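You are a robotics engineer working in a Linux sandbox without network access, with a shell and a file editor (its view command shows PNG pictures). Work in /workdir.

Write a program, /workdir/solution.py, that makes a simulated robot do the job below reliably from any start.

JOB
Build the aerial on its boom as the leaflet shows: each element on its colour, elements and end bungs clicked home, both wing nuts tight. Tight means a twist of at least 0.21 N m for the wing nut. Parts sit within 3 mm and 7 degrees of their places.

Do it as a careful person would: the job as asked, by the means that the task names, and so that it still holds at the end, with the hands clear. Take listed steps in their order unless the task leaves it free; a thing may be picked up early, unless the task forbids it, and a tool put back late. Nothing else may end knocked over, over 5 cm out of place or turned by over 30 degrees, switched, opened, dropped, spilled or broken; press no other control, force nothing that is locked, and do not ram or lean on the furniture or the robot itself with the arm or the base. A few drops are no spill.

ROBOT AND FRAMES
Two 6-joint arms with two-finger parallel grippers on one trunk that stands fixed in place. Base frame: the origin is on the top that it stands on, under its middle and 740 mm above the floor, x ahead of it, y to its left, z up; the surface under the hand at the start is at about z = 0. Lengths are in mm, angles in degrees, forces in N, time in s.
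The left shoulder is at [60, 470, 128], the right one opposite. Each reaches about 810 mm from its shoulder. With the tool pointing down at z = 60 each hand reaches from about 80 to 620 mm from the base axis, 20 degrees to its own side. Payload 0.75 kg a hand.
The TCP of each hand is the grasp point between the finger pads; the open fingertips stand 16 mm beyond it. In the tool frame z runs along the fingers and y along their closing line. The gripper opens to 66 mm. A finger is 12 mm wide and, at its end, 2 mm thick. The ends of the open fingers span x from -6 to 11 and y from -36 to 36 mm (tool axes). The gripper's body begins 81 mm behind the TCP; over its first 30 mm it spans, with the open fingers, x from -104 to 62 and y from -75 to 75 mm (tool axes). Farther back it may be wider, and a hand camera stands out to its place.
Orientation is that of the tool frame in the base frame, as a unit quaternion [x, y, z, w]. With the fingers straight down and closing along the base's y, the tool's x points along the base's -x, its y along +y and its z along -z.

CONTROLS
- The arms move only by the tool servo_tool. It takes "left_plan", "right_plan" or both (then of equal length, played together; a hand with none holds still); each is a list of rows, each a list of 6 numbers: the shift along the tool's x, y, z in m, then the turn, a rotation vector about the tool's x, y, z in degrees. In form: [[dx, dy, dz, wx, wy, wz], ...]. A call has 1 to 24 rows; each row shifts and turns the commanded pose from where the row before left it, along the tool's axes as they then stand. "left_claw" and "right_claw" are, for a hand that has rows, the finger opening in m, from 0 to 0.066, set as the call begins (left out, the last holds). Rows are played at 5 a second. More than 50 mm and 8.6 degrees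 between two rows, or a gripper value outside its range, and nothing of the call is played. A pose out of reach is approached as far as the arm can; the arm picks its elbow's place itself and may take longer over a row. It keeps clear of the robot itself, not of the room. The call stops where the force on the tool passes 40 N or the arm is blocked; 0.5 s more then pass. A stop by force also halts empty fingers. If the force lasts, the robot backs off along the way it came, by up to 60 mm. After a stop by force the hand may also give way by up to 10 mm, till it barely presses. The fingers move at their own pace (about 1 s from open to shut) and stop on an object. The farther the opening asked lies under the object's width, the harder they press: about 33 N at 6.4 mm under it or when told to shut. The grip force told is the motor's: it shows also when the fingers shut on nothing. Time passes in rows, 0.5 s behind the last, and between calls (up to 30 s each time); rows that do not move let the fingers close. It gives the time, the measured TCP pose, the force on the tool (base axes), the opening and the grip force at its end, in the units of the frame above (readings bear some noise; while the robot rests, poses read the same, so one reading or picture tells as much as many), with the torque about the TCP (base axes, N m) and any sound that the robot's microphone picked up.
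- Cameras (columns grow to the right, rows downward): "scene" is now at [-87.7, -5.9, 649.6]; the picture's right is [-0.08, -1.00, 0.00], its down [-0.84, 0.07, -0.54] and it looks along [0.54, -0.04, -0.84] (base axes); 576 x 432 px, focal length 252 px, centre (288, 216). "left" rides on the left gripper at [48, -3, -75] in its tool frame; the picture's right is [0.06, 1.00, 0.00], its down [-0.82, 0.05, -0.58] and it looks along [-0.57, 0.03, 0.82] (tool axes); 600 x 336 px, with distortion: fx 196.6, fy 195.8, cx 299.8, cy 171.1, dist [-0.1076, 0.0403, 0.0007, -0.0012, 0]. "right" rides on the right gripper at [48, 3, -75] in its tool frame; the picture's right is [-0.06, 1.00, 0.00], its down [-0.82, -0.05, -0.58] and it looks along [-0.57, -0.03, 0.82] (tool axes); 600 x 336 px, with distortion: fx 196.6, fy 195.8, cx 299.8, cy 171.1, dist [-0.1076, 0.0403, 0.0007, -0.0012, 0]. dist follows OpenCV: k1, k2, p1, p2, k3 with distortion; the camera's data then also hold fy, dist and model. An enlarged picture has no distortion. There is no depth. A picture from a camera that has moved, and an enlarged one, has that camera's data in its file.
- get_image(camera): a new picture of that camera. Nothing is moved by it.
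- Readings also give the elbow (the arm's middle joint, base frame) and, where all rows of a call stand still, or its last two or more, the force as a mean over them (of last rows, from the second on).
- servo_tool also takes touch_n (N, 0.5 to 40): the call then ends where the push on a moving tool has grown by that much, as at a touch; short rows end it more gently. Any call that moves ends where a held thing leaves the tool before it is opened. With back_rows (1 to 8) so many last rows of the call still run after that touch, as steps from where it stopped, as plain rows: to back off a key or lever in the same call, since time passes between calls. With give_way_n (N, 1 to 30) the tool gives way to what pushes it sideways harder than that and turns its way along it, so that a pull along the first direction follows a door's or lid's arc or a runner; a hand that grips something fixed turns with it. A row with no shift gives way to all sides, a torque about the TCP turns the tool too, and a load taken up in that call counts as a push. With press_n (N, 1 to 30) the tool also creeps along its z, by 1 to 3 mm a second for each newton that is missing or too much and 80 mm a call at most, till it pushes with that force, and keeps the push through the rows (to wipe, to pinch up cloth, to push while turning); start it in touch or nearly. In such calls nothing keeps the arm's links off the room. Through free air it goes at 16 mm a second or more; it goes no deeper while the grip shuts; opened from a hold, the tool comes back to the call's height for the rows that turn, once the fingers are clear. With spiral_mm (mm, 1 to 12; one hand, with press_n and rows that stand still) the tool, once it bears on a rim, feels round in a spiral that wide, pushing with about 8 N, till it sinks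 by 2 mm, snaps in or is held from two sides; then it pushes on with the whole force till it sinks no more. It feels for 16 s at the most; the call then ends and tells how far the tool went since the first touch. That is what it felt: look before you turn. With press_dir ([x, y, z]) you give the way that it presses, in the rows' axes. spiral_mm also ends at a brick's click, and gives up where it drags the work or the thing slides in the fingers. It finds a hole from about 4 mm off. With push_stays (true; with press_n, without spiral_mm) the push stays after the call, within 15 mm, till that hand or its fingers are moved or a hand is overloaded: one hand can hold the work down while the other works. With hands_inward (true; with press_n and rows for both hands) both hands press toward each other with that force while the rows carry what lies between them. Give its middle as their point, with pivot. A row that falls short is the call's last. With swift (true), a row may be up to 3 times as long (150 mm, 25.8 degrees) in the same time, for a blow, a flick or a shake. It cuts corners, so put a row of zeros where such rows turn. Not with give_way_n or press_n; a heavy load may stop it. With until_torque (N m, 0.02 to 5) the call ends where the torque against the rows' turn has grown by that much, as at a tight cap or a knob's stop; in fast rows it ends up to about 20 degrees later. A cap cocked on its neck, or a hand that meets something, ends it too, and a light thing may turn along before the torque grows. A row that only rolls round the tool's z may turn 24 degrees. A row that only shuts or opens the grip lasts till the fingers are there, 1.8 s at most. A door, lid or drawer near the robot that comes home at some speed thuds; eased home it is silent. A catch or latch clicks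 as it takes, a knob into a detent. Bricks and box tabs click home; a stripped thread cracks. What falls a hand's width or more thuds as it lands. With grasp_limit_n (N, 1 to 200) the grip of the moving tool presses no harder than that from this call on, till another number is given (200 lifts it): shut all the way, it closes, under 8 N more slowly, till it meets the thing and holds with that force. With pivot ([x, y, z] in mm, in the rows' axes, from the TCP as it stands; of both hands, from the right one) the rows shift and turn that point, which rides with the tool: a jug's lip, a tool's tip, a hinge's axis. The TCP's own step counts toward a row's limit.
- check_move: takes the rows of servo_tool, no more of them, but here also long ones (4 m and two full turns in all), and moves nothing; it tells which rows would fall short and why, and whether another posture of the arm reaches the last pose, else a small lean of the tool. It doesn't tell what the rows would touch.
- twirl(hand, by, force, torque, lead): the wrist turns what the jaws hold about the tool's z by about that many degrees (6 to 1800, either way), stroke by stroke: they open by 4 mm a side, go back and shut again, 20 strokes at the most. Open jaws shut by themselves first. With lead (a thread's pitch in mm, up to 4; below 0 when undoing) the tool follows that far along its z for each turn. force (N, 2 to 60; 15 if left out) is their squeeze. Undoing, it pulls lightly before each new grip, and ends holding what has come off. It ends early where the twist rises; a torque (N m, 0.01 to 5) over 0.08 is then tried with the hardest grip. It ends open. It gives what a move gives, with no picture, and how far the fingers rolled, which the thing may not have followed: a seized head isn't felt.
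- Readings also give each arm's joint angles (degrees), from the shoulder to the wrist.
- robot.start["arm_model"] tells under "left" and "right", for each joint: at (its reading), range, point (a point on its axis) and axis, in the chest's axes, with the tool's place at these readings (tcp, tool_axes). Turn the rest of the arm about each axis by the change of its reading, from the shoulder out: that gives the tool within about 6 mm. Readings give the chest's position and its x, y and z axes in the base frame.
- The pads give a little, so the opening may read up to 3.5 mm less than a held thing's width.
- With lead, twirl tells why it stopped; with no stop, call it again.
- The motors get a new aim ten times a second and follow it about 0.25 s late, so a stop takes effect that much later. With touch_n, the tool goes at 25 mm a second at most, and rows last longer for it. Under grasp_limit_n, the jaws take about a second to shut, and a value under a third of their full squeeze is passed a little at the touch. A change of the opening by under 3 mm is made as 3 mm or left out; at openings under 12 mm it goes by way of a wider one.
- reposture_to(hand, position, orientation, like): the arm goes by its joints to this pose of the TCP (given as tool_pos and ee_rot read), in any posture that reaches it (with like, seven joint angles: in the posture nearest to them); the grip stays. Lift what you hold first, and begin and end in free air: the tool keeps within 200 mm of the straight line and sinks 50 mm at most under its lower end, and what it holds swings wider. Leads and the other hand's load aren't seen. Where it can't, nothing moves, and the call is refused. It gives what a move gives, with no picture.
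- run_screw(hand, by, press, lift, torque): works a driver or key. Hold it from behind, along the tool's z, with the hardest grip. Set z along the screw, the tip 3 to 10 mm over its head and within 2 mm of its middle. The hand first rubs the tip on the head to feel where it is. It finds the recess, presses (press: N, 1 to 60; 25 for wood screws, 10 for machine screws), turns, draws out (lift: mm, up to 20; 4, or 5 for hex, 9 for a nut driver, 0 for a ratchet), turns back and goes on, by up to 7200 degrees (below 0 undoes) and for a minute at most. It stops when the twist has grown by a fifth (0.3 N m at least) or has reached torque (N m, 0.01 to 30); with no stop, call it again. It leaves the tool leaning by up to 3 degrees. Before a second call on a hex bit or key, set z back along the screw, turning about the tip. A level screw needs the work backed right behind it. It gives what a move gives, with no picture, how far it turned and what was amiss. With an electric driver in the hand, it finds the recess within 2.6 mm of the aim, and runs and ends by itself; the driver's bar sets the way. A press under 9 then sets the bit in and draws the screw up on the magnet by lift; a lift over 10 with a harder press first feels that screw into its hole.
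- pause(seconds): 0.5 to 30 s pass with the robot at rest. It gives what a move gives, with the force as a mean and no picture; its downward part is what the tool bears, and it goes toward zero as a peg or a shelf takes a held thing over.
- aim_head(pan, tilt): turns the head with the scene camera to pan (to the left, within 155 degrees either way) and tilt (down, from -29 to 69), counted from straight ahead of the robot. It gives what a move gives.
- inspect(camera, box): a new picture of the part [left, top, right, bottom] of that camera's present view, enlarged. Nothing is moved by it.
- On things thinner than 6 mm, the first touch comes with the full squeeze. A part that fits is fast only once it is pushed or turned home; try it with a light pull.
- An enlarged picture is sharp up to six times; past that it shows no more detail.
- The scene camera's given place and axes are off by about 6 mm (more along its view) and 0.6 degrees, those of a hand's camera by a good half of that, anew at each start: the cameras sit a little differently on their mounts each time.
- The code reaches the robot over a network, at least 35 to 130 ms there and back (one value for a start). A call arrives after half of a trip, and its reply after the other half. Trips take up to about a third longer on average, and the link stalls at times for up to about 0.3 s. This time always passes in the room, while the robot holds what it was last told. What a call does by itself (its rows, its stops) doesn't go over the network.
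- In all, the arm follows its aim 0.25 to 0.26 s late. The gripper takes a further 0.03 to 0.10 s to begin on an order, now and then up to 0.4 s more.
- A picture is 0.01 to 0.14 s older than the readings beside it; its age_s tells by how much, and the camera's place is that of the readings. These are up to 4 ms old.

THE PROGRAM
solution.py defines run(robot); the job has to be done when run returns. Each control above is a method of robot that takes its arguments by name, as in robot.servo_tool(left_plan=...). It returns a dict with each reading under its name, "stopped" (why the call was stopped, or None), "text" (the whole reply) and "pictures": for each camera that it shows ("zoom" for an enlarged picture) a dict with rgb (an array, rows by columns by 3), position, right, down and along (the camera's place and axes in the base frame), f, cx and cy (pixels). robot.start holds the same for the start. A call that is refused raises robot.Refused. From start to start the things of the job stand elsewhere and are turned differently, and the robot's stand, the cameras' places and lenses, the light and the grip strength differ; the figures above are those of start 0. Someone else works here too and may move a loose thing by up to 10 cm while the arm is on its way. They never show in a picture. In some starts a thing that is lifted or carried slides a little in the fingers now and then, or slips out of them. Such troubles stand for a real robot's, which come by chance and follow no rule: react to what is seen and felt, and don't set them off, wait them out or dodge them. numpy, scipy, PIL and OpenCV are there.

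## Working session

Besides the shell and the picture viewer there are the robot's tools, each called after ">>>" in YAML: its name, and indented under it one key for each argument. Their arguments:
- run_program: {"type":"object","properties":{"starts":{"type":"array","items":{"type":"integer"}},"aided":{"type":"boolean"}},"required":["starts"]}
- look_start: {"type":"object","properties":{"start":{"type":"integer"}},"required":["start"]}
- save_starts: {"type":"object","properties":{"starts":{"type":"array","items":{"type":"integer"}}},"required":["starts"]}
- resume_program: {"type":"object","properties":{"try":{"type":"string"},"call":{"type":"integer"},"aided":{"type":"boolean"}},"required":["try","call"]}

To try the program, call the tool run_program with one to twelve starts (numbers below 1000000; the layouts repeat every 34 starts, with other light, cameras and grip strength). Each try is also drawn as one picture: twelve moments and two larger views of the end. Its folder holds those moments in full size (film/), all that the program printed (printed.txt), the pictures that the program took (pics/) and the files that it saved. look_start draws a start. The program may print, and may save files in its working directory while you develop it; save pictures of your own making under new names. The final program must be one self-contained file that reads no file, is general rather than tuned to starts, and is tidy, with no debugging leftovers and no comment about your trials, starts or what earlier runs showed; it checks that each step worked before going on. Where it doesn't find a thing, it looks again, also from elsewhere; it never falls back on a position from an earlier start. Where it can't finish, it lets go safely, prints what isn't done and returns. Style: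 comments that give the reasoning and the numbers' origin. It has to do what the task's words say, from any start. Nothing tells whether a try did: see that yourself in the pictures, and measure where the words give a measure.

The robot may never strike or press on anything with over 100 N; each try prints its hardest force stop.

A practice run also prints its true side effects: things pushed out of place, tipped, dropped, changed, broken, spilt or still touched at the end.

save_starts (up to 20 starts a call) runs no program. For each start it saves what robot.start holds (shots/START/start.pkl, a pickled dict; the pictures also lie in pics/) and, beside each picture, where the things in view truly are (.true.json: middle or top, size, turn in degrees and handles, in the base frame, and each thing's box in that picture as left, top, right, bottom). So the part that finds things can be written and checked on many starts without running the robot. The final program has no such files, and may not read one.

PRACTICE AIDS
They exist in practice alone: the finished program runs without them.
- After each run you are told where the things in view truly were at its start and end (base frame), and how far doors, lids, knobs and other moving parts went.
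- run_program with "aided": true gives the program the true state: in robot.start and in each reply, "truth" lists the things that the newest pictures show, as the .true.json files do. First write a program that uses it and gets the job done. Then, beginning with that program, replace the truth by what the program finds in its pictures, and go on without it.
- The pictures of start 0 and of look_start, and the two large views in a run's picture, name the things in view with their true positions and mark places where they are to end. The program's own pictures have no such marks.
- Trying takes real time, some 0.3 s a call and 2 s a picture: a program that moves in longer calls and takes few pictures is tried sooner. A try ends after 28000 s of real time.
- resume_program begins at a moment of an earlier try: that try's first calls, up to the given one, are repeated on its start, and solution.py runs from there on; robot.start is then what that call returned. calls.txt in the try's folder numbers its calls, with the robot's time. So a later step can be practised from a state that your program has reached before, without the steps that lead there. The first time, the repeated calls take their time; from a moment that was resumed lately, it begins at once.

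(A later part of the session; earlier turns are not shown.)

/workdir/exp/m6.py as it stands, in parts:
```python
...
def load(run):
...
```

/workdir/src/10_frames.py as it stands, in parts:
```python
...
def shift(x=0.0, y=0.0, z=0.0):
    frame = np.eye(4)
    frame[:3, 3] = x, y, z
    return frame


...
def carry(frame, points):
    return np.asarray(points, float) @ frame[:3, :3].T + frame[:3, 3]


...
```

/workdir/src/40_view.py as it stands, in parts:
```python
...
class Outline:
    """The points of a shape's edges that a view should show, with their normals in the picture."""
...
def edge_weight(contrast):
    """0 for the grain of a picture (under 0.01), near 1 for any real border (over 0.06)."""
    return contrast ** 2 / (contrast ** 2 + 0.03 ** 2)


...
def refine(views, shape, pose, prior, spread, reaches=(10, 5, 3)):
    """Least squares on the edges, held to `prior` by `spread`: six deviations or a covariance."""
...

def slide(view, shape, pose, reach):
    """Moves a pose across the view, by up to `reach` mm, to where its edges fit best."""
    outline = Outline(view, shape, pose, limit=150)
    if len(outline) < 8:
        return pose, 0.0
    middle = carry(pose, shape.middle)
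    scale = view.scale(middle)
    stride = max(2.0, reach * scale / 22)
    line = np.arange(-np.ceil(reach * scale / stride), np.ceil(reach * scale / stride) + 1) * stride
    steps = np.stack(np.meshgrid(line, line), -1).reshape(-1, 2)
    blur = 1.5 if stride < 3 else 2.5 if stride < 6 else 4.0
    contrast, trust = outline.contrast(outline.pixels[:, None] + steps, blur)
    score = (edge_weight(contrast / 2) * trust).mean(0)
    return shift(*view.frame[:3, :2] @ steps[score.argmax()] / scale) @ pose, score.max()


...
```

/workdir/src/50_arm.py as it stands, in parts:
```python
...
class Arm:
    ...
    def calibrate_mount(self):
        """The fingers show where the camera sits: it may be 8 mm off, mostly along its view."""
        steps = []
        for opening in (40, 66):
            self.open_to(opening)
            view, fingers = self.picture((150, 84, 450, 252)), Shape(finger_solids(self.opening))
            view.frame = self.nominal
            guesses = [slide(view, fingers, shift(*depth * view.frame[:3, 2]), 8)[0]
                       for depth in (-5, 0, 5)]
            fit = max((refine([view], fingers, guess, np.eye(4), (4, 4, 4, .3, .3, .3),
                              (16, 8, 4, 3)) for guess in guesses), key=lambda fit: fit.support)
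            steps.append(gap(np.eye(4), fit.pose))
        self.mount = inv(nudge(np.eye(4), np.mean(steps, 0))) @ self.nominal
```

```bash
cd /workdir; cat src/60_plan.py src/70_bench.py; cat exp/dbg.py exp/truth.py exp/e9.py exp/e10.py
```

```text
# ---------------------------------------------------------------------------------------------
# Planning: keeping clear of things, and the chain of holds that brings a part to its place
# ---------------------------------------------------------------------------------------------

LOOK_BACK = 45.0        # a part is looked at from this far back along the fingers
PLAY = 14.0             # the fingers open this much wider than what they take

# The robot's own feet and the post of its head, from the scene picture.
ROBOT_FEET = Shape([(rod((0, 0, 0), (0, 0, 30), 55), "black"),
                    (rod((0, 0, 0), (-60, 0, 400), 40), "black")]
                   + [(solid, "black") for y in (470, -470) for solid in (
                       rod((60, y, 0), (60, y, 22), 112), rod((60, y, 0), (60, y, 170), 85),
                       box((-150, 60), (y - 60, y + 60), (0, 80)))])
FEET_CLOUD = ROBOT_FEET.cloud(8.0)


class Obstacles:
    """The surfaces of some things and of the robot's feet, as points."""

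    def __init__(self, things):
        clouds = [carry(thing.pose, thing.kind.cloud) for thing in things if thing.pose is not None]
        self.points = np.vstack(clouds + [FEET_CLOUD])
        self.tree = cKDTree(self.points)

    def clear(self, shape, pose, margin, floor=0.0):
        """Whether a shape keeps `margin` from all of them, and stays over the height `floor`."""
        corners = carry(pose, shape.corners)
        if corners[:, 2].min() < floor:
            return False
        near = self.points[((self.points > corners.min(0) - margin)
                            & (self.points < corners.max(0) + margin)).all(1)]
        near = carry(inv(pose), near)
        near = near[((near > shape.low - margin) & (near < shape.high + margin)).all(1)]
        return len(near) == 0 or shape.distance(near).min() >= margin

    def arm_clear(self, arm, tool, opening, margin, floor=0.0, strict=True):
        """The same for a hand and its forearm, which is taken as 45 mm in radius."""
        joints = arm.joints_for(tool)
        if strict and leeway(joints) < 0:
            return False
        if not self.clear(hand_shape(round(opening)), tool, margin, floor):
            return False
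        elbow = carry(arm.shoulder @ turn(z=joints[0]) @ turn(y=joints[1]), UPPER_ARM)
        wrist = carry(tool, (0, 0, -WRIST_TO_TCP))
        return self.tree.query(np.linspace(wrist, elbow, 8)[:6])[0].min() > 45 + margin

    def can_take(self, arm, tool, hold, margin):
        """Whether the open hand can come in along its fingers to this pose."""
        return all(self.arm_clear(arm, tool @ shift(z=-back), hold.width + PLAY, margin, -3.0)
                   for back in (0, 15, 30, LOOK_BACK))

    def way_out(self, arm, tool, part, grip, opening):
        """The shortest way to lift a part: straight up, or first sideways from under the boom.

        Gives the shifts of the tool at which that way turns, or None."""
        def free(step):
            moved = shift(*step) @ tool
            return (self.clear(part.shape, moved @ grip, 2.0, -9.0)
                    and self.arm_clear(arm, moved, opening, 1.0, -9.0))

        def free_between(start, end):
            count = int(np.linalg.norm(end - start) / 8) + 2
            return all(map(free, np.linspace(start, end, count)[::-1]))

        # Raised by 8 mm, a rod that lay on the cradle's rail is midway between it and the boom.
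        low, high = 8 * Z, 60 * Z
        if free_between(low, high):
            return [high]
        for reach, angle in itertools.product(range(20, 161, 20), range(0, 360, 30)):
            aside = carry(turn(z=angle), reach * X)
            if free_between(aside + low, aside + high) and free_between(low, aside + low):
                return [low, aside + low, aside + high]
        return None


Move = collections.namedtuple("Move", "arm hold taken put")


class Route:
    """Finds the next move of a part: the arm, the hold, the part's pose as that hold sees it,
    and where on the table to put it down again (None if it can be mounted straight away)."""

    def __init__(self, arms, part, obstacles, margin):
        self.arms, self.part, self.obstacles, self.margin = arms, part, obstacles, margin
        self.grips = list(itertools.product(arms, part.kind.holds))
        self.known = {}

    def lay_out(self, goal):
        """Places to put the part down, on the middle of the table, the handiest first."""
        grid = np.array(list(itertools.product(range(110, 531, 30), range(-560, 341, 30), [10.0])))
        room = self.obstacles.tree.query(grid)[0]
        cost = (np.linalg.norm(grid - self.part.middle, axis=1)
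                + 0.5 * np.linalg.norm(grid - goal[:3, 3], axis=1) - 4 * np.minimum(room, 90))
        turned = np.array([turn(z=yaw) @ rest for yaw in range(0, 360, 30)
                           for rest in self.part.kind.rests[:2]])
        spots = [shift(*grid[k, :2]) for k in np.argsort(cost) if room[k] > 35]
        self.places = (np.array(spots)[:, None] @ turned).reshape(-1, 4, 4)

    def reach(self, number):
        """For each place, and each way round of the part, whether this grip is handy there."""
        if number not in self.known:
            arm, hold = self.grips[number]
            tools = self.places[:, None] @ (np.array(self.part.kind.alike) @ hold.tool)
            handy = tools[..., 2, 2] < -0.6
            handy[handy] = leeway(arm.joints_for(tools[handy])) > 10
            self.known[number] = handy
        return self.known[number]

    def pose_for(self, number, k):
        """The part's pose at place k as this grip sees it; None if something is in the way."""
        arm, hold = self.grips[number]
        for way in np.flatnonzero(self.reach(number)[k]):
            pose = self.places[k] @ self.part.kind.alike[way]
            if self.obstacles.can_take(arm, pose @ hold.tool, hold, self.margin + 4):
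                return pose
            self.reach(number)[k, way] = False
        return None

    def meeting(self, number, onward):
        """Where this grip can put the part down for one of the grips `onward` to take it."""
        either = np.any([self.reach(other).any(1) for other in onward], 0)
        for k in np.flatnonzero(self.reach(number).any(1) & either)[:300]:
            if all(self.obstacles.clear(self.part.shape, raised(self.places[k], z), 15, -1)
                   for z in (0, 20, 40)):
                pose = self.pose_for(number, k)
                if pose is not None and any(self.pose_for(o, k) is not None for o in onward):
                    return pose
        return None

    def takings(self):
        """The grips that can take the part where it lies, the least strained first."""
        found = []
        for (number, (arm, hold)), way in itertools.product(enumerate(self.grips),
                                                           self.part.kind.alike):
            tool = self.part.pose @ way @ hold.tool
            if tool[2, 2] < -0.6 and self.obstacles.can_take(arm, tool, hold, self.margin):
                ease = min(leeway(arm.joints_for(tool)), 25) - 100 * (hold.use == "free")
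                found.append((-ease, number, self.part.pose @ way))
        return [taking[1:] for taking in sorted(found, key=lambda taking: taking[0])]

    def next_move(self, goal, can_mount):
        """Searches back from the grips that can mount the part, one putting-down at a time."""
        takings = self.takings()
        onward = [number for number, (arm, hold) in enumerate(self.grips)
                  if hold.use == "mount" and can_mount(arm, hold)]

        def liftable(number, pose):
            arm, hold = self.grips[number]
            return self.obstacles.way_out(arm, pose @ hold.tool, self.part, inv(hold.tool),
                                          hold.width) is not None

        for number, pose in takings:
            if number in onward and liftable(number, pose):
                return Move(*self.grips[number], pose, None)
        self.lay_out(goal)
        reached = set(onward)
        while takings and onward:
            for number, pose in takings:
                put = self.meeting(number, onward)
                if put is not None and liftable(number, pose):
                    return Move(*self.grips[number], pose, put)
            onward = [number for number, (_, hold) in enumerate(self.grips)
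                      if hold.use != "free" and number not in reached
                      and self.meeting(number, onward) is not None]
            reached.update(onward)
        return None


# ---------------------------------------------------------------------------------------------
# The bench: what lies where, and how a hand looks at, takes and carries it
# ---------------------------------------------------------------------------------------------

def cross_matrix(v):
    return np.cross(np.eye(3), v)


def local_spread(pose, deviations):
    """Six deviations along and about a pose's own axes, as a covariance in base axes."""
    axes = np.kron(np.eye(2), pose[:3, :3])
    return axes @ np.diag(np.square(deviations)) @ axes.T


class Bench:
    def __init__(self, robot, things):
        self.robot, self.things = robot, things
        self.arms = [Arm(robot, side) for side in ("left", "right")]
        self.boom, self.cradle = things["boom"], things["cradle"]

    def obstacles(self, *but):
        held = [arm.held for arm in self.arms]
        return Obstacles([t for t in self.things.values() if t not in but and t not in held])

    # --- moving about ---

    def travel(self, arm, goal, margins=(18, 10, 4), **options):
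        """Goes up, over and down to `goal`, no higher than it must: what slips then falls less."""
        obstacles, start = self.obstacles(), arm.pose

        def over(pose, height):
            """The pose at a height, drawn toward the shoulder if it is out of reach there."""
            inward = (arm.shoulder - pose)[:3, 3] * (1, 1, 0)
            for share in np.arange(0, 0.3, 0.02):
                via = raised(shift(*share * inward) @ pose, max(0, height - pose[2, 3]))
                if leeway(arm.joints_for(via)) > -2:
                    break
            return via

        def free(tool, margin):
            return (obstacles.arm_clear(arm, tool, max(arm.opening, options.get("opening", 0)),
                                        margin, margin, strict=False)
                    and (arm.held is None
                         or obstacles.clear(arm.held.shape, tool @ arm.grip, margin, margin)))

        for margin, height in itertools.product(margins, range(60, 341, 35)):
            first, last = over(start, height), over(goal, height)
            ends = arm.joints_for(first), arm.joints_for(last)
            if np.isfinite(ends).all():
                across = arm.sweep(*ends)
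                if all(free(arm.pose_at(joints), margin)
                       for joints in np.linspace(*ends, 2 * len(across) + 1)):
                    path = arm.line(start, first) + across + arm.line(last, goal)
                    return arm.run_path(path, **options)
        raise Trouble("no clear way for the %s hand" % arm.side)

    def park(self, arm):
        """Out of the other arm's way and of the scene camera's view."""
        parked = shift(250, 470 * arm.sign, 300) @ DOWN
        if apart(arm.pose, parked)[0] > 40:
            self.travel(arm, parked)

    def call_on(self, arm):
        for other in self.arms:
            if other is not arm:
                self.park(other)
        arm.note(self.robot.pause(seconds=0.5))

    # --- looking with a hand ---

    def view_of(self, arm, points):
        view = arm.picture_of(points)
        view.fingers = (hand_shape(round(arm.opening)), view.tool, 1.0)
        return view

    def hide_behind(self, view, arm, *but):
        """Tells a view what may stand in front of the things it is to find."""
        view.blockers = [(Shape(finger_solids(arm.opening)), view.tool, 1.5)]
        for thing in self.things.values():
            pose = view.tool @ arm.grip if thing is arm.held else thing.pose
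            if thing not in but and pose is not None:
                distance = thing.shape.distance(carry(inv(pose), [view.eye, view.tool[:3, 3]]))
                if distance.min() < 150:
                    view.blockers.append((thing.shape, pose, 0.5 if thing.mounted else 1.5))

    def calibrate(self, arm):
        """Finds the arm's errors from views of the boom, which stays the frame of reference.

        One wrist joint is usually off by 3 to 5 degrees and the shoulder by up to 10 mm; once
        these are known, the readings hold to about 1 mm and 0.3 degrees."""
        stiffness = np.diag(1 / np.square([1, 1, 1, 3, 3, 3, 5, 5, 4, .4, .4, .1, 1, 1, 1, .3, .3, .3]))
        stand = Shape([(solid, "") for thing in (self.boom, self.cradle)
                       for solid in thing.shape.solids])

        def rates(joints):
            pose = arm.pose_at(joints)
            return np.array([gap(pose, arm.pose_at(joints, arm.errors + 0.01 * step)) / 0.01
                             for step in np.eye(18)]).T

        def measure(view, search):
            """The tool's true pose as this view tells it, and the weight of that."""
            view.tool = arm.pose_at(view.joints)
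            view.frame = view.tool @ arm.mount
            self.hide_behind(view, arm, self.boom, self.cradle)
            about = shift(*view.tool[:3, 3])
            if search:
                fit = locate([view], stand, [about @ turn(z=yaw) @ inv(about) @ self.boom.pose
                                             for yaw in np.arange(-6, 6.1, 1.5)],
                             20, (10, 10, 10, 3, 3, 3))
            else:
                fit = refine([view], stand, self.boom.pose, self.boom.pose, (4, 4, 4, 1, 1, 1))
            lever = np.eye(6)
            lever[:3, 3:] = -np.radians(cross_matrix(carry(fit.pose, stand.middle) - about[:3, 3]))
            scatter = np.linalg.inv(lever.T @ fit.weight @ lever + 1e-6 * np.eye(6))
            weight = np.linalg.inv(scatter + np.diag([.4, .4, .4, .15, .15, .15]) ** 2)
            return view.joints, self.boom.pose @ inv(fit.pose) @ view.tool, weight * (fit.support > 0.4)

        def solve(sightings):
            for round_ in range(6):
                normal, pull = stiffness.copy(), -stiffness @ arm.errors
                for joints, tool, weight in sightings:
                    miss, rate = gap(arm.pose_at(joints), tool), rates(joints)
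                    weight = weight / (1 + (round_ > 0) * miss @ weight @ miss / 15)
                    normal += rate.T @ weight @ rate
                    pull += rate.T @ weight @ miss
                arm.errors = arm.errors + np.linalg.solve(normal, pull)

        self.call_on(arm)
        obstacles, stations = self.obstacles(), []
        for x, yaw, lean in itertools.product(range(-220, 221, 55), range(0, 360, 45), (0, 35, -35)):
            tool = self.boom.pose @ shift(x, 0, BOOM_TOP) @ turn(z=yaw) @ DOWN @ turn(y=lean)
            tool = tool @ shift(-15, 0, -85)
            joints = arm.joints_for(tool)
            if leeway(joints) > 8 and obstacles.arm_clear(arm, tool, 66, 25, 70):
                stations.append((tool, rates(joints) / np.array([[1, 1, 1, .3, .3, .3]]).T))
        known, views, sightings = stiffness.copy(), [], []
        for count in range(7):
            # Each next station is the one that tells most about what is still unknown.
            tool, rate = max(stations, key=lambda s: np.linalg.slogdet(known + s[1].T @ s[1])[1])
            known += rate.T @ rate
            self.travel(arm, tool, margins=(25, 18))
            if count == 0:
                arm.calibrate_mount()
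            views.append(arm.picture((130, 10, 470, 200)))
            sightings.append(measure(views[-1], True))
            solve(sightings)
        sightings = [measure(view, False) for view in views]
        solve(sightings)
        print('calib', arm.side, arm.errors, [gap(arm.pose_at(j), t).round(1) for j, t, w in sightings], [bool(w.any()) for j,t,w in sightings]) #DBG
        if sum(weight.any() for _, _, weight in sightings) < 4:
            raise Trouble("the %s hand can't make out the boom" % arm.side)

    def spot(self, arm, part, reach=12.0, guesses=None):
        """Finds a part on the table in this hand's picture. Gives the fit, and keeps it if good."""
        view = self.view_of(arm, carry(part.pose, box(*zip(np.maximum(part.shape.low, -45) - reach,
                                                          np.minimum(part.shape.high, 90) + reach))))
        self.hide_behind(view, arm, part)
        fit = locate([view], part.shape, guesses or [part.pose], reach, (6, 6, 2, 1.5, 1.5, 6))
        debug_view(view, [(part.shape, fit.pose)], 'spot %s %.2f' % (part.name, fit.support)); print('  spot', part.name, round(fit.support, 2), gap(part.pose, fit.pose)) #DBG
        if fit.support > 0.35:
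            part.pose = fit.pose
        return fit

    def check_grip(self, arm, view=None):
        """Finds the held part in the fingers. They centre and square it; else it may slide."""
        part = arm.held
        view = view or self.view_of(arm, carry(arm.pose, box(70, 70, (-25, 45))))
        self.hide_behind(view, arm, part)
        pose = view.tool @ arm.grip
        fit = refine([view], part.shape, pose, pose, local_spread(view.tool, (3, 1, 3, 1.5, 4, 1.5)),
                     (20, 10, 5, 3))
        debug_view(view, [(part.shape, fit.pose)], 'grip %s %.2f' % (part.name, fit.support)); print('  grip', part.name, round(fit.support, 2), gap(arm.grip, inv(view.tool) @ fit.pose), arm.opening) #DBG
        if fit.support > 0.3:
            arm.grip = inv(view.tool) @ fit.pose
        return fit

    # --- taking and putting down ---

    def take(self, move, part):
        arm, hold = move.arm, move.hold
        way = inv(part.pose) @ move.taken @ hold.tool
        self.call_on(arm)
        self.travel(arm, part.pose @ way @ shift(z=-LOOK_BACK), opening=hold.width + PLAY)
        for back in (20, 0):
            if self.spot(arm, part, 12 if back else 4).support < 0.35:
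                raise Trouble("the %s is not where it was" % part.name)
            goal = part.pose @ way @ shift(z=-back)
            arm.move(goal, 8.0)
            arm.settle(goal, 1.5 if back else 0.8, 3.0 if back else 1.0)
        arm.open_to(0)
        print('  closed', arm.opening, hold.width, gap(goal, arm.pose)) #DBG
        if not hold.width - 5 < arm.opening < hold.width + 3:
            arm.open_to(hold.width + PLAY)
            arm.move(arm.pose @ shift(z=-LOOK_BACK))
            raise Trouble("the fingers missed the %s" % part.name)
        tool, obstacles = arm.pose, self.obstacles(part)
        arm.held, arm.grip = part, inv(way)
        for step in obstacles.way_out(arm, tool, part, arm.grip, hold.width) or [60 * Z]:
            arm.move(shift(*step) @ tool, 10.0)
        self.check_grip(arm)

    def let_go(self, arm, back=LOOK_BACK):
        part, arm.held = arm.held, None
        part.pose = arm.pose @ arm.grip
        arm.open_to(arm.opening + PLAY)
        arm.move(arm.pose @ shift(z=-back), 10.0)

    def put_down(self, arm, place):
        part = arm.held
        self.travel(arm, raised(place, 45) @ inv(arm.grip))
        self.check_grip(arm)
        tool = place @ inv(arm.grip)
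        lowest = carry(tool, hand_shape(round(arm.opening)).corners)[:, 2].min()
        tool = raised(tool, max(0.5, 0.5 - lowest))
        arm.move(tool, 8.0)
        arm.settle(tool, 2.0, 1.2)
        self.let_go(arm)
        part.pose = place
        self.spot(arm, part)

import os
np.set_printoptions(precision=2, suppress=True, linewidth=200)
_dbg=[0]
def debug_view(view,items,label):
    im=view.rgb.copy()
    for n,(shape,pose) in enumerate(items):
        for u in Outline(view,shape,pose,spacing=4,limit=1500).pixels:
            x,y=np.round(u).astype(int); im[y,x]=[(0,255,0),(255,0,255),(0,255,255),(255,255,0)][n%4]
    _dbg[0]+=1; cv2.putText(im,'%d %s'%(_dbg[0],label),(3,14),0,.5,(255,255,0),1)
    cv2.imwrite('v%03d.jpg'%_dbg[0],im[...,::-1],[1,88]); print('[v%d]'%_dbg[0],end='')

np.set_printoptions(precision=2, suppress=True, linewidth=200)
def make_things():
    K={c:element_kind(c) for c in ELEMENT_LENGTHS}
    nut,bung=nut_kind(),bung_kind()
    T=[Thing(c+' element',k) for c,k in K.items()]
    T+=[Thing('bung 1',bung),Thing('bung 2',bung),Thing('nut 1',nut),Thing('nut 2',nut),Thing('dipole',dipole_kind()),Thing('block',drilled_kind(26,16.7,'brass')),Thing('cover',drilled_kind(41,21.8,'orange')),Thing('reflector',reflector_kind()),
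        Thing('boom',Kind(boom_shape())),Thing('cradle',Kind(cradle_shape())),Thing('leaflet',Kind(leaflet_shape(),spacing=8.))]
    return {t.name:t for t in T}
def truth_guesses(things,truth):
    """name -> candidate poses"""
    G={}; n={'wing nut':0,'black end bung':0}
    for t in truth:
        nm=t['name']; at=shift(*t['centre'][:2]); yaw=t['yaw']
        if nm in n: n[nm]+=1; key=('nut %d' if 'nut' in nm else 'bung %d')%n[nm]
        else: key={'loop dipole':'dipole','brass matching block':'block','orange rain cover':'cover','three-rod reflector':'reflector','aerial boom':'boom'}.get(nm,nm)
        if key not in things: continue
        R=things[key].kind.rests
        if key=='boom': G['boom']=G['cradle']=[at@turn(z=yaw)]
        elif key=='leaflet': G[key]=[at@turn(z=yaw+90)]
        elif 'element' in key: G[key]=[at@turn(z=yaw+a)@R[1 if t['tilt']>45 else 0] for a in(0,180,90,270)]
        elif 'nut' in key: G[key]=[at@turn(z=yaw+a)@R[1 if t['tilt']>45 else 0] for a in(0,180,90,270)]
        elif 'bung' in key: G[key]=[at@turn(z=yaw)@R[0 if t['tilt']>135 else 1]]
        else: G[key]=[at@turn(z=yaw)@R[0]]
    return G

def setup(robot):
    things=make_things(); tr=robot.start['truth']; G=truth_guesses(things,tr['things'] if isinstance(tr,dict) else tr)
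    for k,g in G.items(): things[k].pose=g[0]
    b=Bench(robot,things)
    for a in b.arms: a.note(robot.pause(seconds=.5)); b.park(a)
    cam=View(robot.get_image(camera='scene')['pictures']['scene'])
    for k,g in G.items():
        if len(g)>1:
            u=cam.project(g[0][:3,3]); v=View(robot.inspect(camera='scene',box=[int(x) for x in np.r_[u-(48,36),u+(48,36)]])['pictures']['zoom'])
            fits=[locate([v],things[k].shape,[x],25,(10,10,2,2,2,3)) for x in g]; i=int(np.argmax([f.support for f in fits])); things[k].pose=g[i]; print(k,i,np.array([f.support for f in fits]))
    for a in b.arms: b.calibrate(a)
    return b
def goals_of(B):
    goals={'bung 1':B@shift(254,0,37.5)@turn(y=-90),'bung 2':B@shift(-254,0,37.5)@turn(y=90)}
    for c,x in BANDS.items(): goals[c+' element']=B@shift(x,0,36)
    goals['dipole']=B@shift(LONG_STUD[0],0,36); goals['block']=B@shift(LONG_STUD[0],0,49.5); goals['cover']=B@shift(LONG_STUD[0],0,49.5); goals['reflector']=B@shift(SHORT_STUD[0],0,38)
    goals['nut 1']=B@shift(LONG_STUD[0],0,72); goals['nut 2']=B@shift(SHORT_STUD[0],0,50)
    return goals
def fetch(b,name,goal,take=True):
    p=b.things[name]
    for it in range(5):
        ob=b.obstacles(p)
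        def can(arm,hold): return any((goal@w@hold.tool)[2,2]<-.9 and leeway(arm.joints_for(raised(goal@w@hold.tool,40)))>3 for w in p.kind.alike)
        m=Route(b.arms,p,ob,5).next_move(goal,can) or Route(b.arms,p,ob,2).next_move(goal,can)
        if m is None: raise Trouble('no route')
        print(name,m.arm.side,[h is m.hold for h in p.kind.holds].index(True),m.hold.use,'mount' if m.put is None else m.put[:2,3].round())
        if m.put is None and not take: return
        b.take(m,p)
        if m.put is None: return m.arm,m.hold
        b.put_down(m.arm,m.put)
def run(robot):
    b=setup(robot); goals=goals_of(b.boom.pose)
    for name in ('bung 1','red element','nut 2','white element'):
        try: fetch(b,name,goals[name],False)
        except Trouble as e: print('TROUBLE',name,e)
```

```bash
cd /workdir; ls runs runs/013_start1 | head -80; cat runs/013_start1/printed.txt; cat tools/dev.py tools/sheet.py tools/build.sh
```

```text
runs:
001_start0
003_start0
004_start1
005_start1
006_start1
007_start0
008_start16
009_start1
010_start1
011_start1
012_start16
012_start17
013_start1

runs/013_start1:
calls.txt
film
film.png
pics
printed.txt
solution.py
v001.jpg
v002.jpg
v003.jpg
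v004.jpg
v005.jpg
v006.jpg
v007.jpg
v008.jpg
v009.jpg
v010.jpg
v011.jpg
v012.jpg
v013.jpg
v014.jpg
v015.jpg
v016.jpg
v017.jpg
v018.jpg
v019.jpg
v020.jpg
v021.jpg
v022.jpg
v023.jpg
v024.jpg
v025.jpg
red element 1 [0.42 0.53 0.16 0.13]
yellow element 1 [0.51 0.7  0.12 0.11]
green element 3 [0.28 0.24 0.41 0.6 ]
blue element 1 [0.46 0.62 0.12 0.14]
white element 1 [0.27 0.43 0.09 0.09]
nut 1 0 [0.65 0.21 0.22 0.14]
nut 2 0 [0.64 0.2  0.19 0.15]
calib left [-0.3  -0.38  0.34  1.31  0.24  0.08  2.35 -1.82  1.23  0.09  0.34 -0.    1.22  0.    0.26  0.26  0.12  0.  ] [array([ 1.1,  0.4,  0.1,  0.3,  0.3, -0. ]), array([ 0.3, -0.6, -0.1,  0.2,  0.2,  0. ]), array([-0. , -0.3, -0.4,  0. ,  0.1, -0. ]), array([ 1.3, -0.4,  2.1,  0.3,  2.2, -0. ]), array([-1.2,  0.9,  0.8, -0.3, -0.4, -0.2]), array([-0.6, -1.1, -0.9, -0. , -0.5,  0.1]), array([-0. , -0.6,  0.2,  0.1, -0.1,  0. ])] [True, True, True, True, True, True, True]
calib right [-0.66 -1.32  0.18  1.85  2.2  -2.83  6.89 -0.21  0.67 -0.21  1.1  -0.01  1.44 -0.18 -0.35 -0.19 -0.35 -0.03] [array([-1.7,  0.3,  0.7,  0.1, -1.4,  0. ]), array([ 1. ,  1. ,  0.5, -0.1,  1.1, -0. ]), array([-0. ,  0.4, -0.3, -0.1,  0.1, -0.1]), array([ 0.4, -0.3, -0.1, -0. ,  0.1, -0. ]), array([ 0.4, -0.3, -0.7,  0.4,  0.4, -0. ]), array([ 0.2,  0.4, -0. , -0.3,  0.7,  0. ]), array([ 0.2, -0.6, -0.2, -0.1, -0.2, -0.1])] [True, True, True, True, True, True, True]
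bung 1 left 10 move [128. 100.]
[v1]  spot bung 1 0.87 [-0.75  0.46  0.4  -0.26  0.38 -0.29]
[v2]  spot bung 1 0.85 [-0.04 -0.24  0.21  0.07 -0.04 -0.01]
  closed 15.9 17 [-0.41 -0.49  1.02 -0.15 -0.24 -0.02]
[v3]  grip bung 1 0.83 [ 0.29  0.06  1.01 -0.09 -0.17  0.21] 15.9
TROUBLE bung 1 stopped in row 9 (left hand): the force on the tool passed its limit at 40 N (the readings are from after the stop); the commanded pose is now the measured one
red element right 11 move [ 320. -500.]
[v4]  spot red element 0.61 [-0.73 -1.65  1.9  -1.21  0.1   0.46]
[v5]  spot red element 0.75 [ 0.    0.34  0.43 -0.23 -0.52 -0.09]
  closed 21.4 22 [ 0.08  0.16  0.96 -0.1  -0.25  0.1 ]
[v6]  grip red element 0.7 [-0.45  0.04  0.23 -0.43  0.65 -0.02] 21.4
[v7]  grip red element 0.63 [ 0.14 -0.   -0.2  -0.17  0.83  0.03] 21.4
[v8]  spot red element 0.62 [-2.99 -5.62  0.93 -0.37  0.52 -1.16]
red element right 0 mount mount
nut 2 right 12 move [ 470. -371.]
[v9]  spot nut 2 0.72 [-0.45 -0.18  1.49  0.33 -0.34  0.55]
[v10]  spot nut 2 0.7 [-0.19 -0.69  0.31 -0.01  0.25  0.11]
  closed 31.5 33 [-0.89  0.84  0.75  0.11  0.17 -0.12]
[v11]  grip nut 2 0.7 [ 0.47 -0.12  1.05  0.12 -0.28 -0.52] 31.5
[v12]  grip nut 2 0.7 [-0.1  -0.03  0.24  0.04  0.32  0.02] 31.5
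[v13]  spot nut 2 0.38 [ 1.05 -1.27 -0.67 -1.11 -0.02  4.54]
nut 2 right 10 move [320. -50.]
[v14]  spot nut 2 0.39 [ 0.9   0.12  0.97  0.39  0.21 -4.87]
[v15]  spot nut 2 0.34 [ 0.81  0.07  0.35  0.53  0.64 -5.45]
TROUBLE nut 2 the nut 2 is not where it was
white element left 12 move [160. -14.]
[v16]  spot white element 0.59 [-0.34 -0.16  2.38 -0.67 -0.75  0.15]
[v17]  spot white element 0.58 [-0.28 -0.07  1.09  0.31  0.9   0.23]
  closed 21.4 22 [ 0.26  0.   -0.3   0.09 -0.03 -0.13]
[v18]  grip white element 0.52 [ 0.77  0.02 -0.78 -0.16 -1.   -0.07] 21.4
[v19]  grip white element 0.48 [ 0.01  0.01  0.12  0.03  0.31 -0.1 ] 21.4
[v20]  spot white element 0.2 [-1.13  3.71  2.35  0.2   0.33  0.31]
white element right 10 move [170. -20.]
[v21]  spot white element 0.58 [ 2.85  2.56  3.68  0.17  0.14 -2.95]
[v22]  spot white element 0.6 [-0.76  0.68 -0.48 -0.04  0.62  0.73]
  closed 21.4 22 [ 0.34  1.11  0.81  0.36 -0.16  0.05]
[v23]  grip white element 0.45 [ 0.5   0.24  0.79 -0.54 -0.26  0.43] 21.4
[v24]  grip white element 0.4 [ 0.16 -0.    0.04  0.06  0.44 -0.22] 21.4
[v25]  spot white element 0.39 [-1.55 -0.57  3.2  -0.09  0.06  0.08]
white element right 0 mount mount
import glob, pickle, json, time, sys
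for f in sorted(glob.glob('/workdir/src/*.py')): exec(compile(open(f).read(),f,'exec'))
np.set_printoptions(precision=2, suppress=True, linewidth=200)
from PIL import Image
def overlay(view,items,k=1):
    im=cv2.resize(view.rgb,None,fx=k,fy=k,interpolation=cv2.INTER_CUBIC).copy()
    for n,(shape,pose) in enumerate(items):
        o=Outline(view,shape,pose,spacing=3/k,limit=3000)
        for u in o.pixels:
            x,y=np.round((u+.5)*k-.5).astype(int); im[y,x]=[(0,255,0),(255,0,255),(0,255,255),(255,255,0)][n%4]
    return im
def sheet(ims,cols,out,labels=None):
    w=max(i.shape[1] for i in ims); h=max(i.shape[0] for i in ims); rows=(len(ims)+cols-1)//cols
    s=np.zeros((h*rows,w*cols,3),np.uint8)
    for k,i in enumerate(ims):
        y,x=h*(k//cols),w*(k%cols); s[y:y+i.shape[0],x:x+i.shape[1]]=i
        if labels: cv2.putText(s,labels[k],(x+3,y+14),cv2.FONT_HERSHEY_SIMPLEX,.45,(255,255,0),1)
    Image.fromarray(s).save(out)
def loadpic(path):
    d=json.load(open(path.replace('.png','.json'))); d['rgb']=np.array(Image.open(path).convert('RGB')); return d
def tool_of(r,h):
    T=shift(*r[h+'_tool_pos']); T[:3,:3]=Rotation.from_quat(r[h+'_ee_rot']).as_matrix(); return T
def fit_shape(make,par,free,data,iters=4,reach=5):
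    """data: list of [view,pose,prior,spread]; fits the free parameters with the poses."""
    for it in range(iters):
        shape=make(par); N=np.eye(len(free))*1/1.0**2; g=np.zeros(len(free)); sup=[]
        dV=[]
        for k in free:
            q=dict(par); q[k]+=1e-3; dV.append((make(q).corners-shape.corners)/1e-3)
        for d in data:
            view,pose,prior,spread=d
            pose,s,_=refine([view],shape,pose,pose,spread,(reach,3)); d[1]=pose; sup.append(s)
            o=Outline(view,shape,pose,spacing=2,limit=3000); off,w=o.edges_near(reach,1.0)
            wd=reach/2 if it<iters-2 else 1.2
            fits=w*np.exp(-.5*(off/wd)**2); pk=np.arange(len(o)),fits.argmax(1); r=off[pk]; w=fits[pk]/20
            cols=[]
            def col(P,e): return ((view.project(P)-o.pixels)*o.normals).sum(1)/e
            for j in range(6): cols.append(col(carry(nudge(pose,np.eye(6)[j]*1e-3),o.points),1e-3))
            for D in dV:
                a,b=D[shape.ends[o.edge]].transpose(1,0,2); cols.append(col(carry(pose,o.points+1e-3*(a+o.share[:,None]*(b-a))),1e-3))
            J=np.array(cols).T; A=(J.T*w)@J; bb=(J.T*w)@r; A[:6,:6]+=np.diag(1/np.square(spread))
            K=np.linalg.solve(A[:6,:6],A[:6,6:]); N+=A[6:,6:]-A[6:,:6]@K; g+=bb[6:]-K.T@bb[:6]
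        st=np.linalg.solve(N,g)
        for k,s in zip(free,st): par[k]+=s
    print({k:(round(float(par[k]),2),round(float(s),2)) for k,s in zip(free,np.sqrt(np.diag(np.linalg.inv(N))))},np.array(sup))
    return make(par)
import sys
from PIL import Image, ImageDraw
# usage: sheet.py out cols scale files...
out=sys.argv[1]; cols=int(sys.argv[2]); sc=float(sys.argv[3]); fs=sys.argv[4:]
ims=[Image.open(f).convert('RGB') for f in fs]
ims=[im.resize((int(im.width*sc),int(im.height*sc)),Image.LANCZOS) for im in ims]
w=max(i.width for i in ims); h=max(i.height for i in ims)
rows=(len(ims)+cols-1)//cols
s=Image.new('RGB',(w*cols,h*rows))
for k,im in enumerate(ims):
    s.paste(im,(w*(k%cols),h*(k//cols)))
    ImageDraw.Draw(s).text((w*(k%cols)+3,h*(k//cols)+3),'/'.join(fs[k].split('/')[-3::2]),fill=(255,0,255))
s.save(out)
#!/bin/bash
# build.sh [extra files...]: concatenates src (and the extra files) into solution.py
cd /workdir && cat src/*.py "$@" > solution.py && python3 -m py_compile solution.py && wc -l solution.py
```

```bash
cd /workdir; grep -n -i "stop" runs/013_start1/calls.txt | cut -c1-400 | head -20; wc -l runs/013_start1/calls.txt; head -5 runs/013_start1/calls.txt | cut -c1-300
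```

```text
195 runs/013_start1/calls.txt
1 3.1 s pause
2 7.7 s servo_tool
3 8.8 s pause
4 14.3 s servo_tool
5 15.1 s servo_tool
```

```bash
cd /workdir; python3 tools/sheet.py /tmp/s.png 3 0.8 runs/013_start1/v00[1-3].jpg runs/013_start1/v00[7-9].jpg runs/013_start1/v01[2-4].jpg runs/013_start1/v019.jpg runs/013_start1/v02[015].jpg | head
```

```text
(no output)
```

View /workdir/runs/013_start1/film.png

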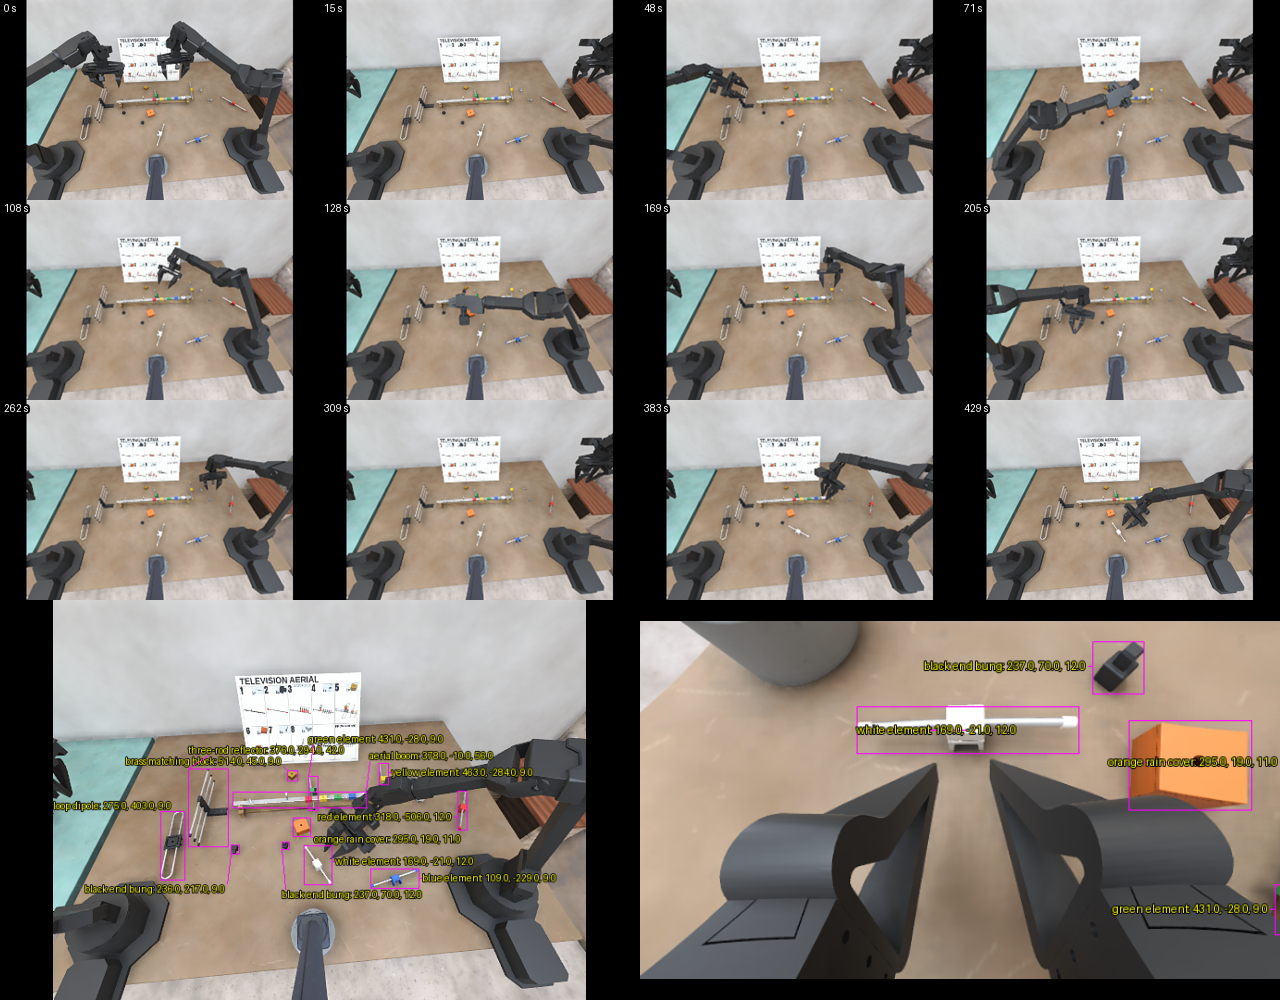

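View /tmp/s.png

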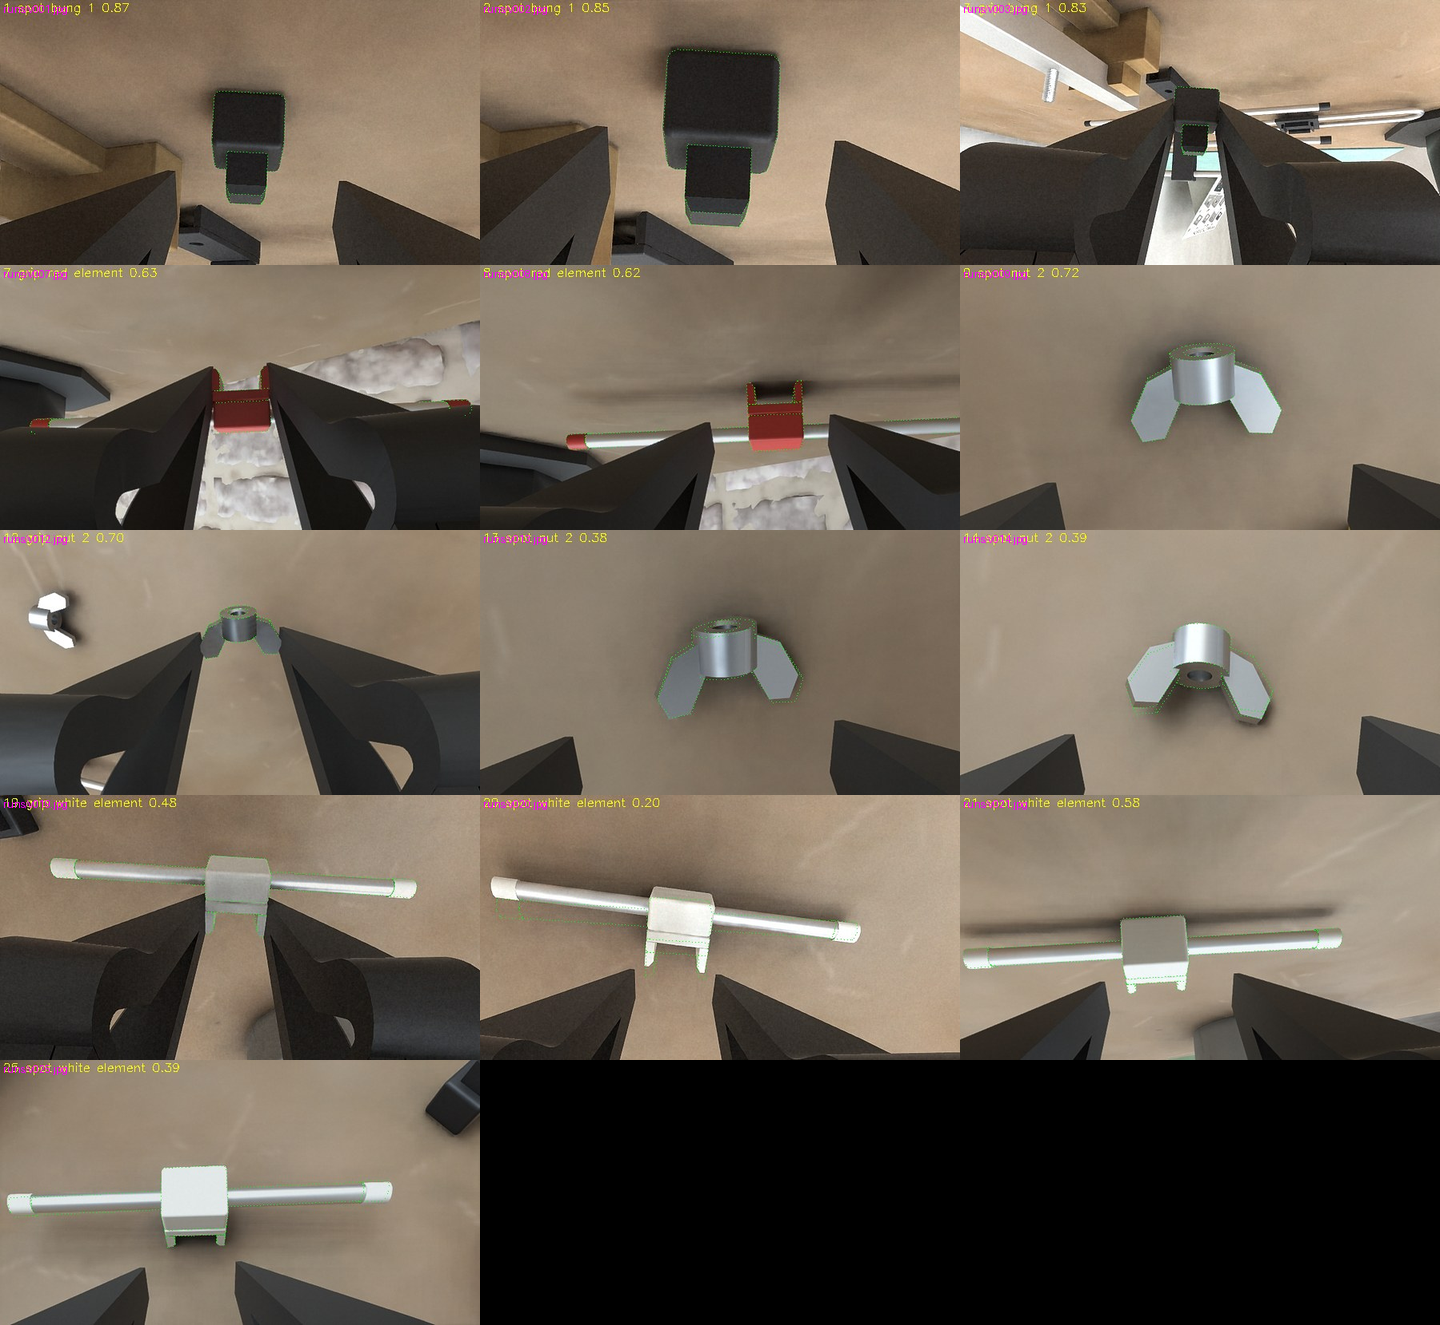

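```bash
cd /workdir; cat >> exp/dbg.py <<'E'
import pickle, re
class Spy:
    """logs every call"""
    KNOWN=('tool_pos','ee_rot','wrist_force','torque','gripper_width','gripper_force','joint angles','elbow','chest','head pan','time','text','pictures','stopped','truth')
    def __init__(s,robot):
        s._r=robot; s.start=robot.start; s.Refused=robot.Refused; s.n=0; s.f=open('log.txt','w'); s.loud=False; s.truth={}
    def __getattr__(s,name):
        fn=getattr(s._r,name)
        def call(**kw):
            r=fn(**kw); s.n+=1
            o={k:(len(v) if k.endswith('plan') else np.round(v,3).tolist() if isinstance(v,(float,list,tuple,np.ndarray)) else v) for k,v in kw.items()}
            line='#%d %s %s'%(s.n,name,o)
            sides=[h for h in('left','right') if h+'_plan' in kw or kw.get('hand')==h]
            for h in sides:
                line+=' t=%.0f p=%s q=%s F=%s T=%s w=%.1f g=%.0f'%(r['time'],np.array(r[h+'_tool_pos']),np.array(r[h+'_joint angles']),np.array(r[h+'_wrist_force']),np.array(r[h+'_torque']),r[h+'_gripper_width'],r[h+'_gripper_force'])
            extra={k:v for k,v in r.items() if not any(x in k for x in s.KNOWN) and k not in('age_s',)}
            if extra: line+=' EXTRA %s'%extra
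            if r.get('stopped'): line+=' STOP '+r['stopped']
            told=[l for l in r['text'].split('\n') if not re.match(r'(time|left_|right_|chest|head pan|truth)',l.strip())] if name not in('inspect','get_image') else []
            told=[l for l in told if l.strip() and not re.match(r'\s*(played|all) ',l)]
            s.f.write(line+' | '+' / '.join(told)[:600]+'\n'); s.f.flush()
            if s.loud and name not in('inspect','get_image') or 'passed its limit' in (r.get('stopped') or ''): print('   ',line,'|',' / '.join(told)[:400])
            s.last=r
            return r
        return call
E
python3 - <<'E'
import re
p='/workdir/src/40_view.py'; s=open(p).read()
a=s.index('def slide(')
s=s[:a]+'''def slide(view, shape, pose, reach, count=1):
    """Moves a pose across the view, by up to `reach` mm, to where its edges fit best.

    Gives up to `count` such places as (score, pose): parallel edges make for near ties."""
    outline = Outline(view, shape, pose, limit=150)
    if len(outline) < 8:
        return [(0.0, pose)]
    scale = view.scale(carry(pose, shape.middle))
    stride = max(2.0, reach * scale / 22)
    line = np.arange(-np.ceil(reach * scale / stride), np.ceil(reach * scale / stride) + 1) * stride
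    steps = np.stack(np.meshgrid(line, line), -1).reshape(-1, 2)
    blur = 1.5 if stride < 3 else 2.5 if stride < 6 else 4.0
    contrast, trust = outline.contrast(outline.pixels[:, None] + steps, blur)
    score = (edge_weight(contrast / 2) * trust).mean(0).astype(np.float32)
    peaks = np.flatnonzero(score >= cv2.dilate(score.reshape(len(line), -1), np.ones((7, 7))).ravel())
    return [(score[k], shift(*view.frame[:3, :2] @ steps[k] / scale) @ pose)
            for k in peaks[np.argsort(-score[peaks])][:count]]


def locate(views, shape, guesses, reach, spread, keep=4):
    """The best fit from any of the guessed poses, each up to `reach` mm off.

    `spread` gives the deviations that are left after sliding, or is a function of the pose."""
    slid = [found for guess in guesses for found in slide(views[0], shape, guess, reach, 3)]
    reaches = (16, 8, 4, 3) if views[0].scale(guesses[0][:3, 3]) > 3 else (5, 3, 2)
    return max((refine(views, shape, pose, pose, spread(pose) if callable(spread) else spread, reaches)
                for _, pose in sorted(slid, key=lambda found: -found[0])[:keep]),
               key=lambda fit: fit.support)

'''
open(p,'w').write(s)
p='/workdir/src/50_arm.py'; s=open(p).read()
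s=s.replace("view.frame[:3, 2]), 8)[0]\n","view.frame[:3, 2]), 8)[0][1]\n")
open(p,'w').write(s)
E
python3 - <<'E'
import json,glob
for n in (1,6,15,16,17,19):
    t=json.load(open(glob.glob(f'/workdir/shots/{n}/pics/*scene.true.json')[0]))
    t=t['things'] if isinstance(t,dict) else t
    print(n,'; '.join('%s %s y%d t%d'%(x['name'].replace(' element','').split()[-1],[round(v) for v in x['centre']],x['yaw'],x.get('tilt',0)) for x in t))
E
```

```text
1 dipole [275, 403, 9] y96 t0; block [514, 45, 9] y49 t0; cover [295, 19, 11] y17 t0; reflector [376, 294, 42] y90 t0; red [320, -521, 9] y-48 t90; yellow [463, -284, 9] y83 t90; green [431, -28, 9] y3 t90; blue [109, -229, 9] y14 t90; white [161, -27, 9] y-113 t90; nut [367, -382, 7] y75 t90; nut [459, -346, 7] y144 t90; bung [315, 187, 12] y-113 t180; bung [237, 70, 12] y-109 t180; boom [378, -10, 56] y-90 t0; leaflet [676, -3, 133] y-92 t0
6 dipole [236, 354, 9] y-63 t0; block [526, -126, 9] y141 t0; cover [289, -228, 11] y48 t0; reflector [396, 195, 42] y-90 t0; red [265, -451, 9] y-100 t90; yellow [548, -354, 9] y-91 t90; green [479, -274, 9] y-118 t90; blue [502, -614, 9] y169 t90; white [162, -266, 9] y16 t90; nut [267, -333, 7] y107 t90; nut [472, -192, 7] y-116 t90; bung [162, -80, 12] y-129 t180; bung [311, -79, 12] y-120 t180; boom [378, -110, 56] y-90 t0; leaflet [669, -62, 133] y-89 t0
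15 dipole [366, 396, 9] y109 t0; block [145, -63, 9] y-114 t0; cover [205, -12, 11] y37 t0; reflector [432, 260, 42] y92 t0; red [44, -206, 9] y-107 t90; yellow [344, -287, 9] y178 t90; green [394, -257, 9] y179 t90; blue [217, -264, 9] y-147 t90; white [230, -422, 9] y-132 t90; nut [457, -347, 7] y-137 t90; nut [445, -410, 7] y158 t90; bung [95, -67, 12] y-127 t180; bung [208, 110, 12] y-117 t180; boom [278, -60, 56] y-90 t0; leaflet [535, -45, 133] y-89 t0
16 dipole [166, 268, 9] y-4 t0; block [469, 215, 9] y87 t0; cover [156, -302, 11] y-71 t0; reflector [493, 352, 42] y-72 t0; red [463, -505, 9] y-105 t90; yellow [362, -303, 12] y-93 t0; green [595, -321, 9] y13 t90; blue [236, -508, 9] y9 t90; white [439, -384, 9] y68 t90; nut [318, -162, 7] y-38 t90; nut [103, -97, 7] y-141 t90; bung [250, 110, 12] y-123 t180; bung [202, -23, 12] y-108 t180; boom [378, -10, 56] y-90 t0; leaflet [656, 30, 133] y-94 t0
17 dipole [337, 283, 9] y91 t0; block [178, -251, 9] y-174 t0; cover [172, -322, 11] y95 t0; reflector [299, 116, 42] y-4 t0; red [353, -502, 9] y83 t90; yellow [457, -407, 9] y-75 t90; green [502, -148, 9] y172 t90; blue [349, -637, 9] y-27 t90; white [449, -210, 9] y-3 t90; nut [163, -103, 7] y-45 t90; nut [310, -216, 7] y102 t90; bung [273, -94, 12] y-111 t180; bung [206, -49, 12] y-95 t180; boom [378, -110, 56] y-90 t0; leaflet [680, -120, 133] y-90 t0
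19 dipole [464, 400, 9] y64 t0; block [253, -204, 9] y33 t0; cover [307, 139, 11] y-49 t0; reflector [291, 240, 42] y87 t0; red [376, -643, 9] y6 t90; yellow [382, -389, 9] y64 t90; green [332, -478, 9] y-98 t90; blue [531, -588, 9] y-165 t90; white [205, -473, 9] y15 t90; nut [437, -275, 7] y-111 t90; nut [120, -277, 7] y-94 t90; bung [315, 29, 12] y-74 t180; bung [259, -69, 12] y-64 t180; boom [378, -110, 56] y-90 t0; leaflet [623, -141, 133] y-100 t0
```

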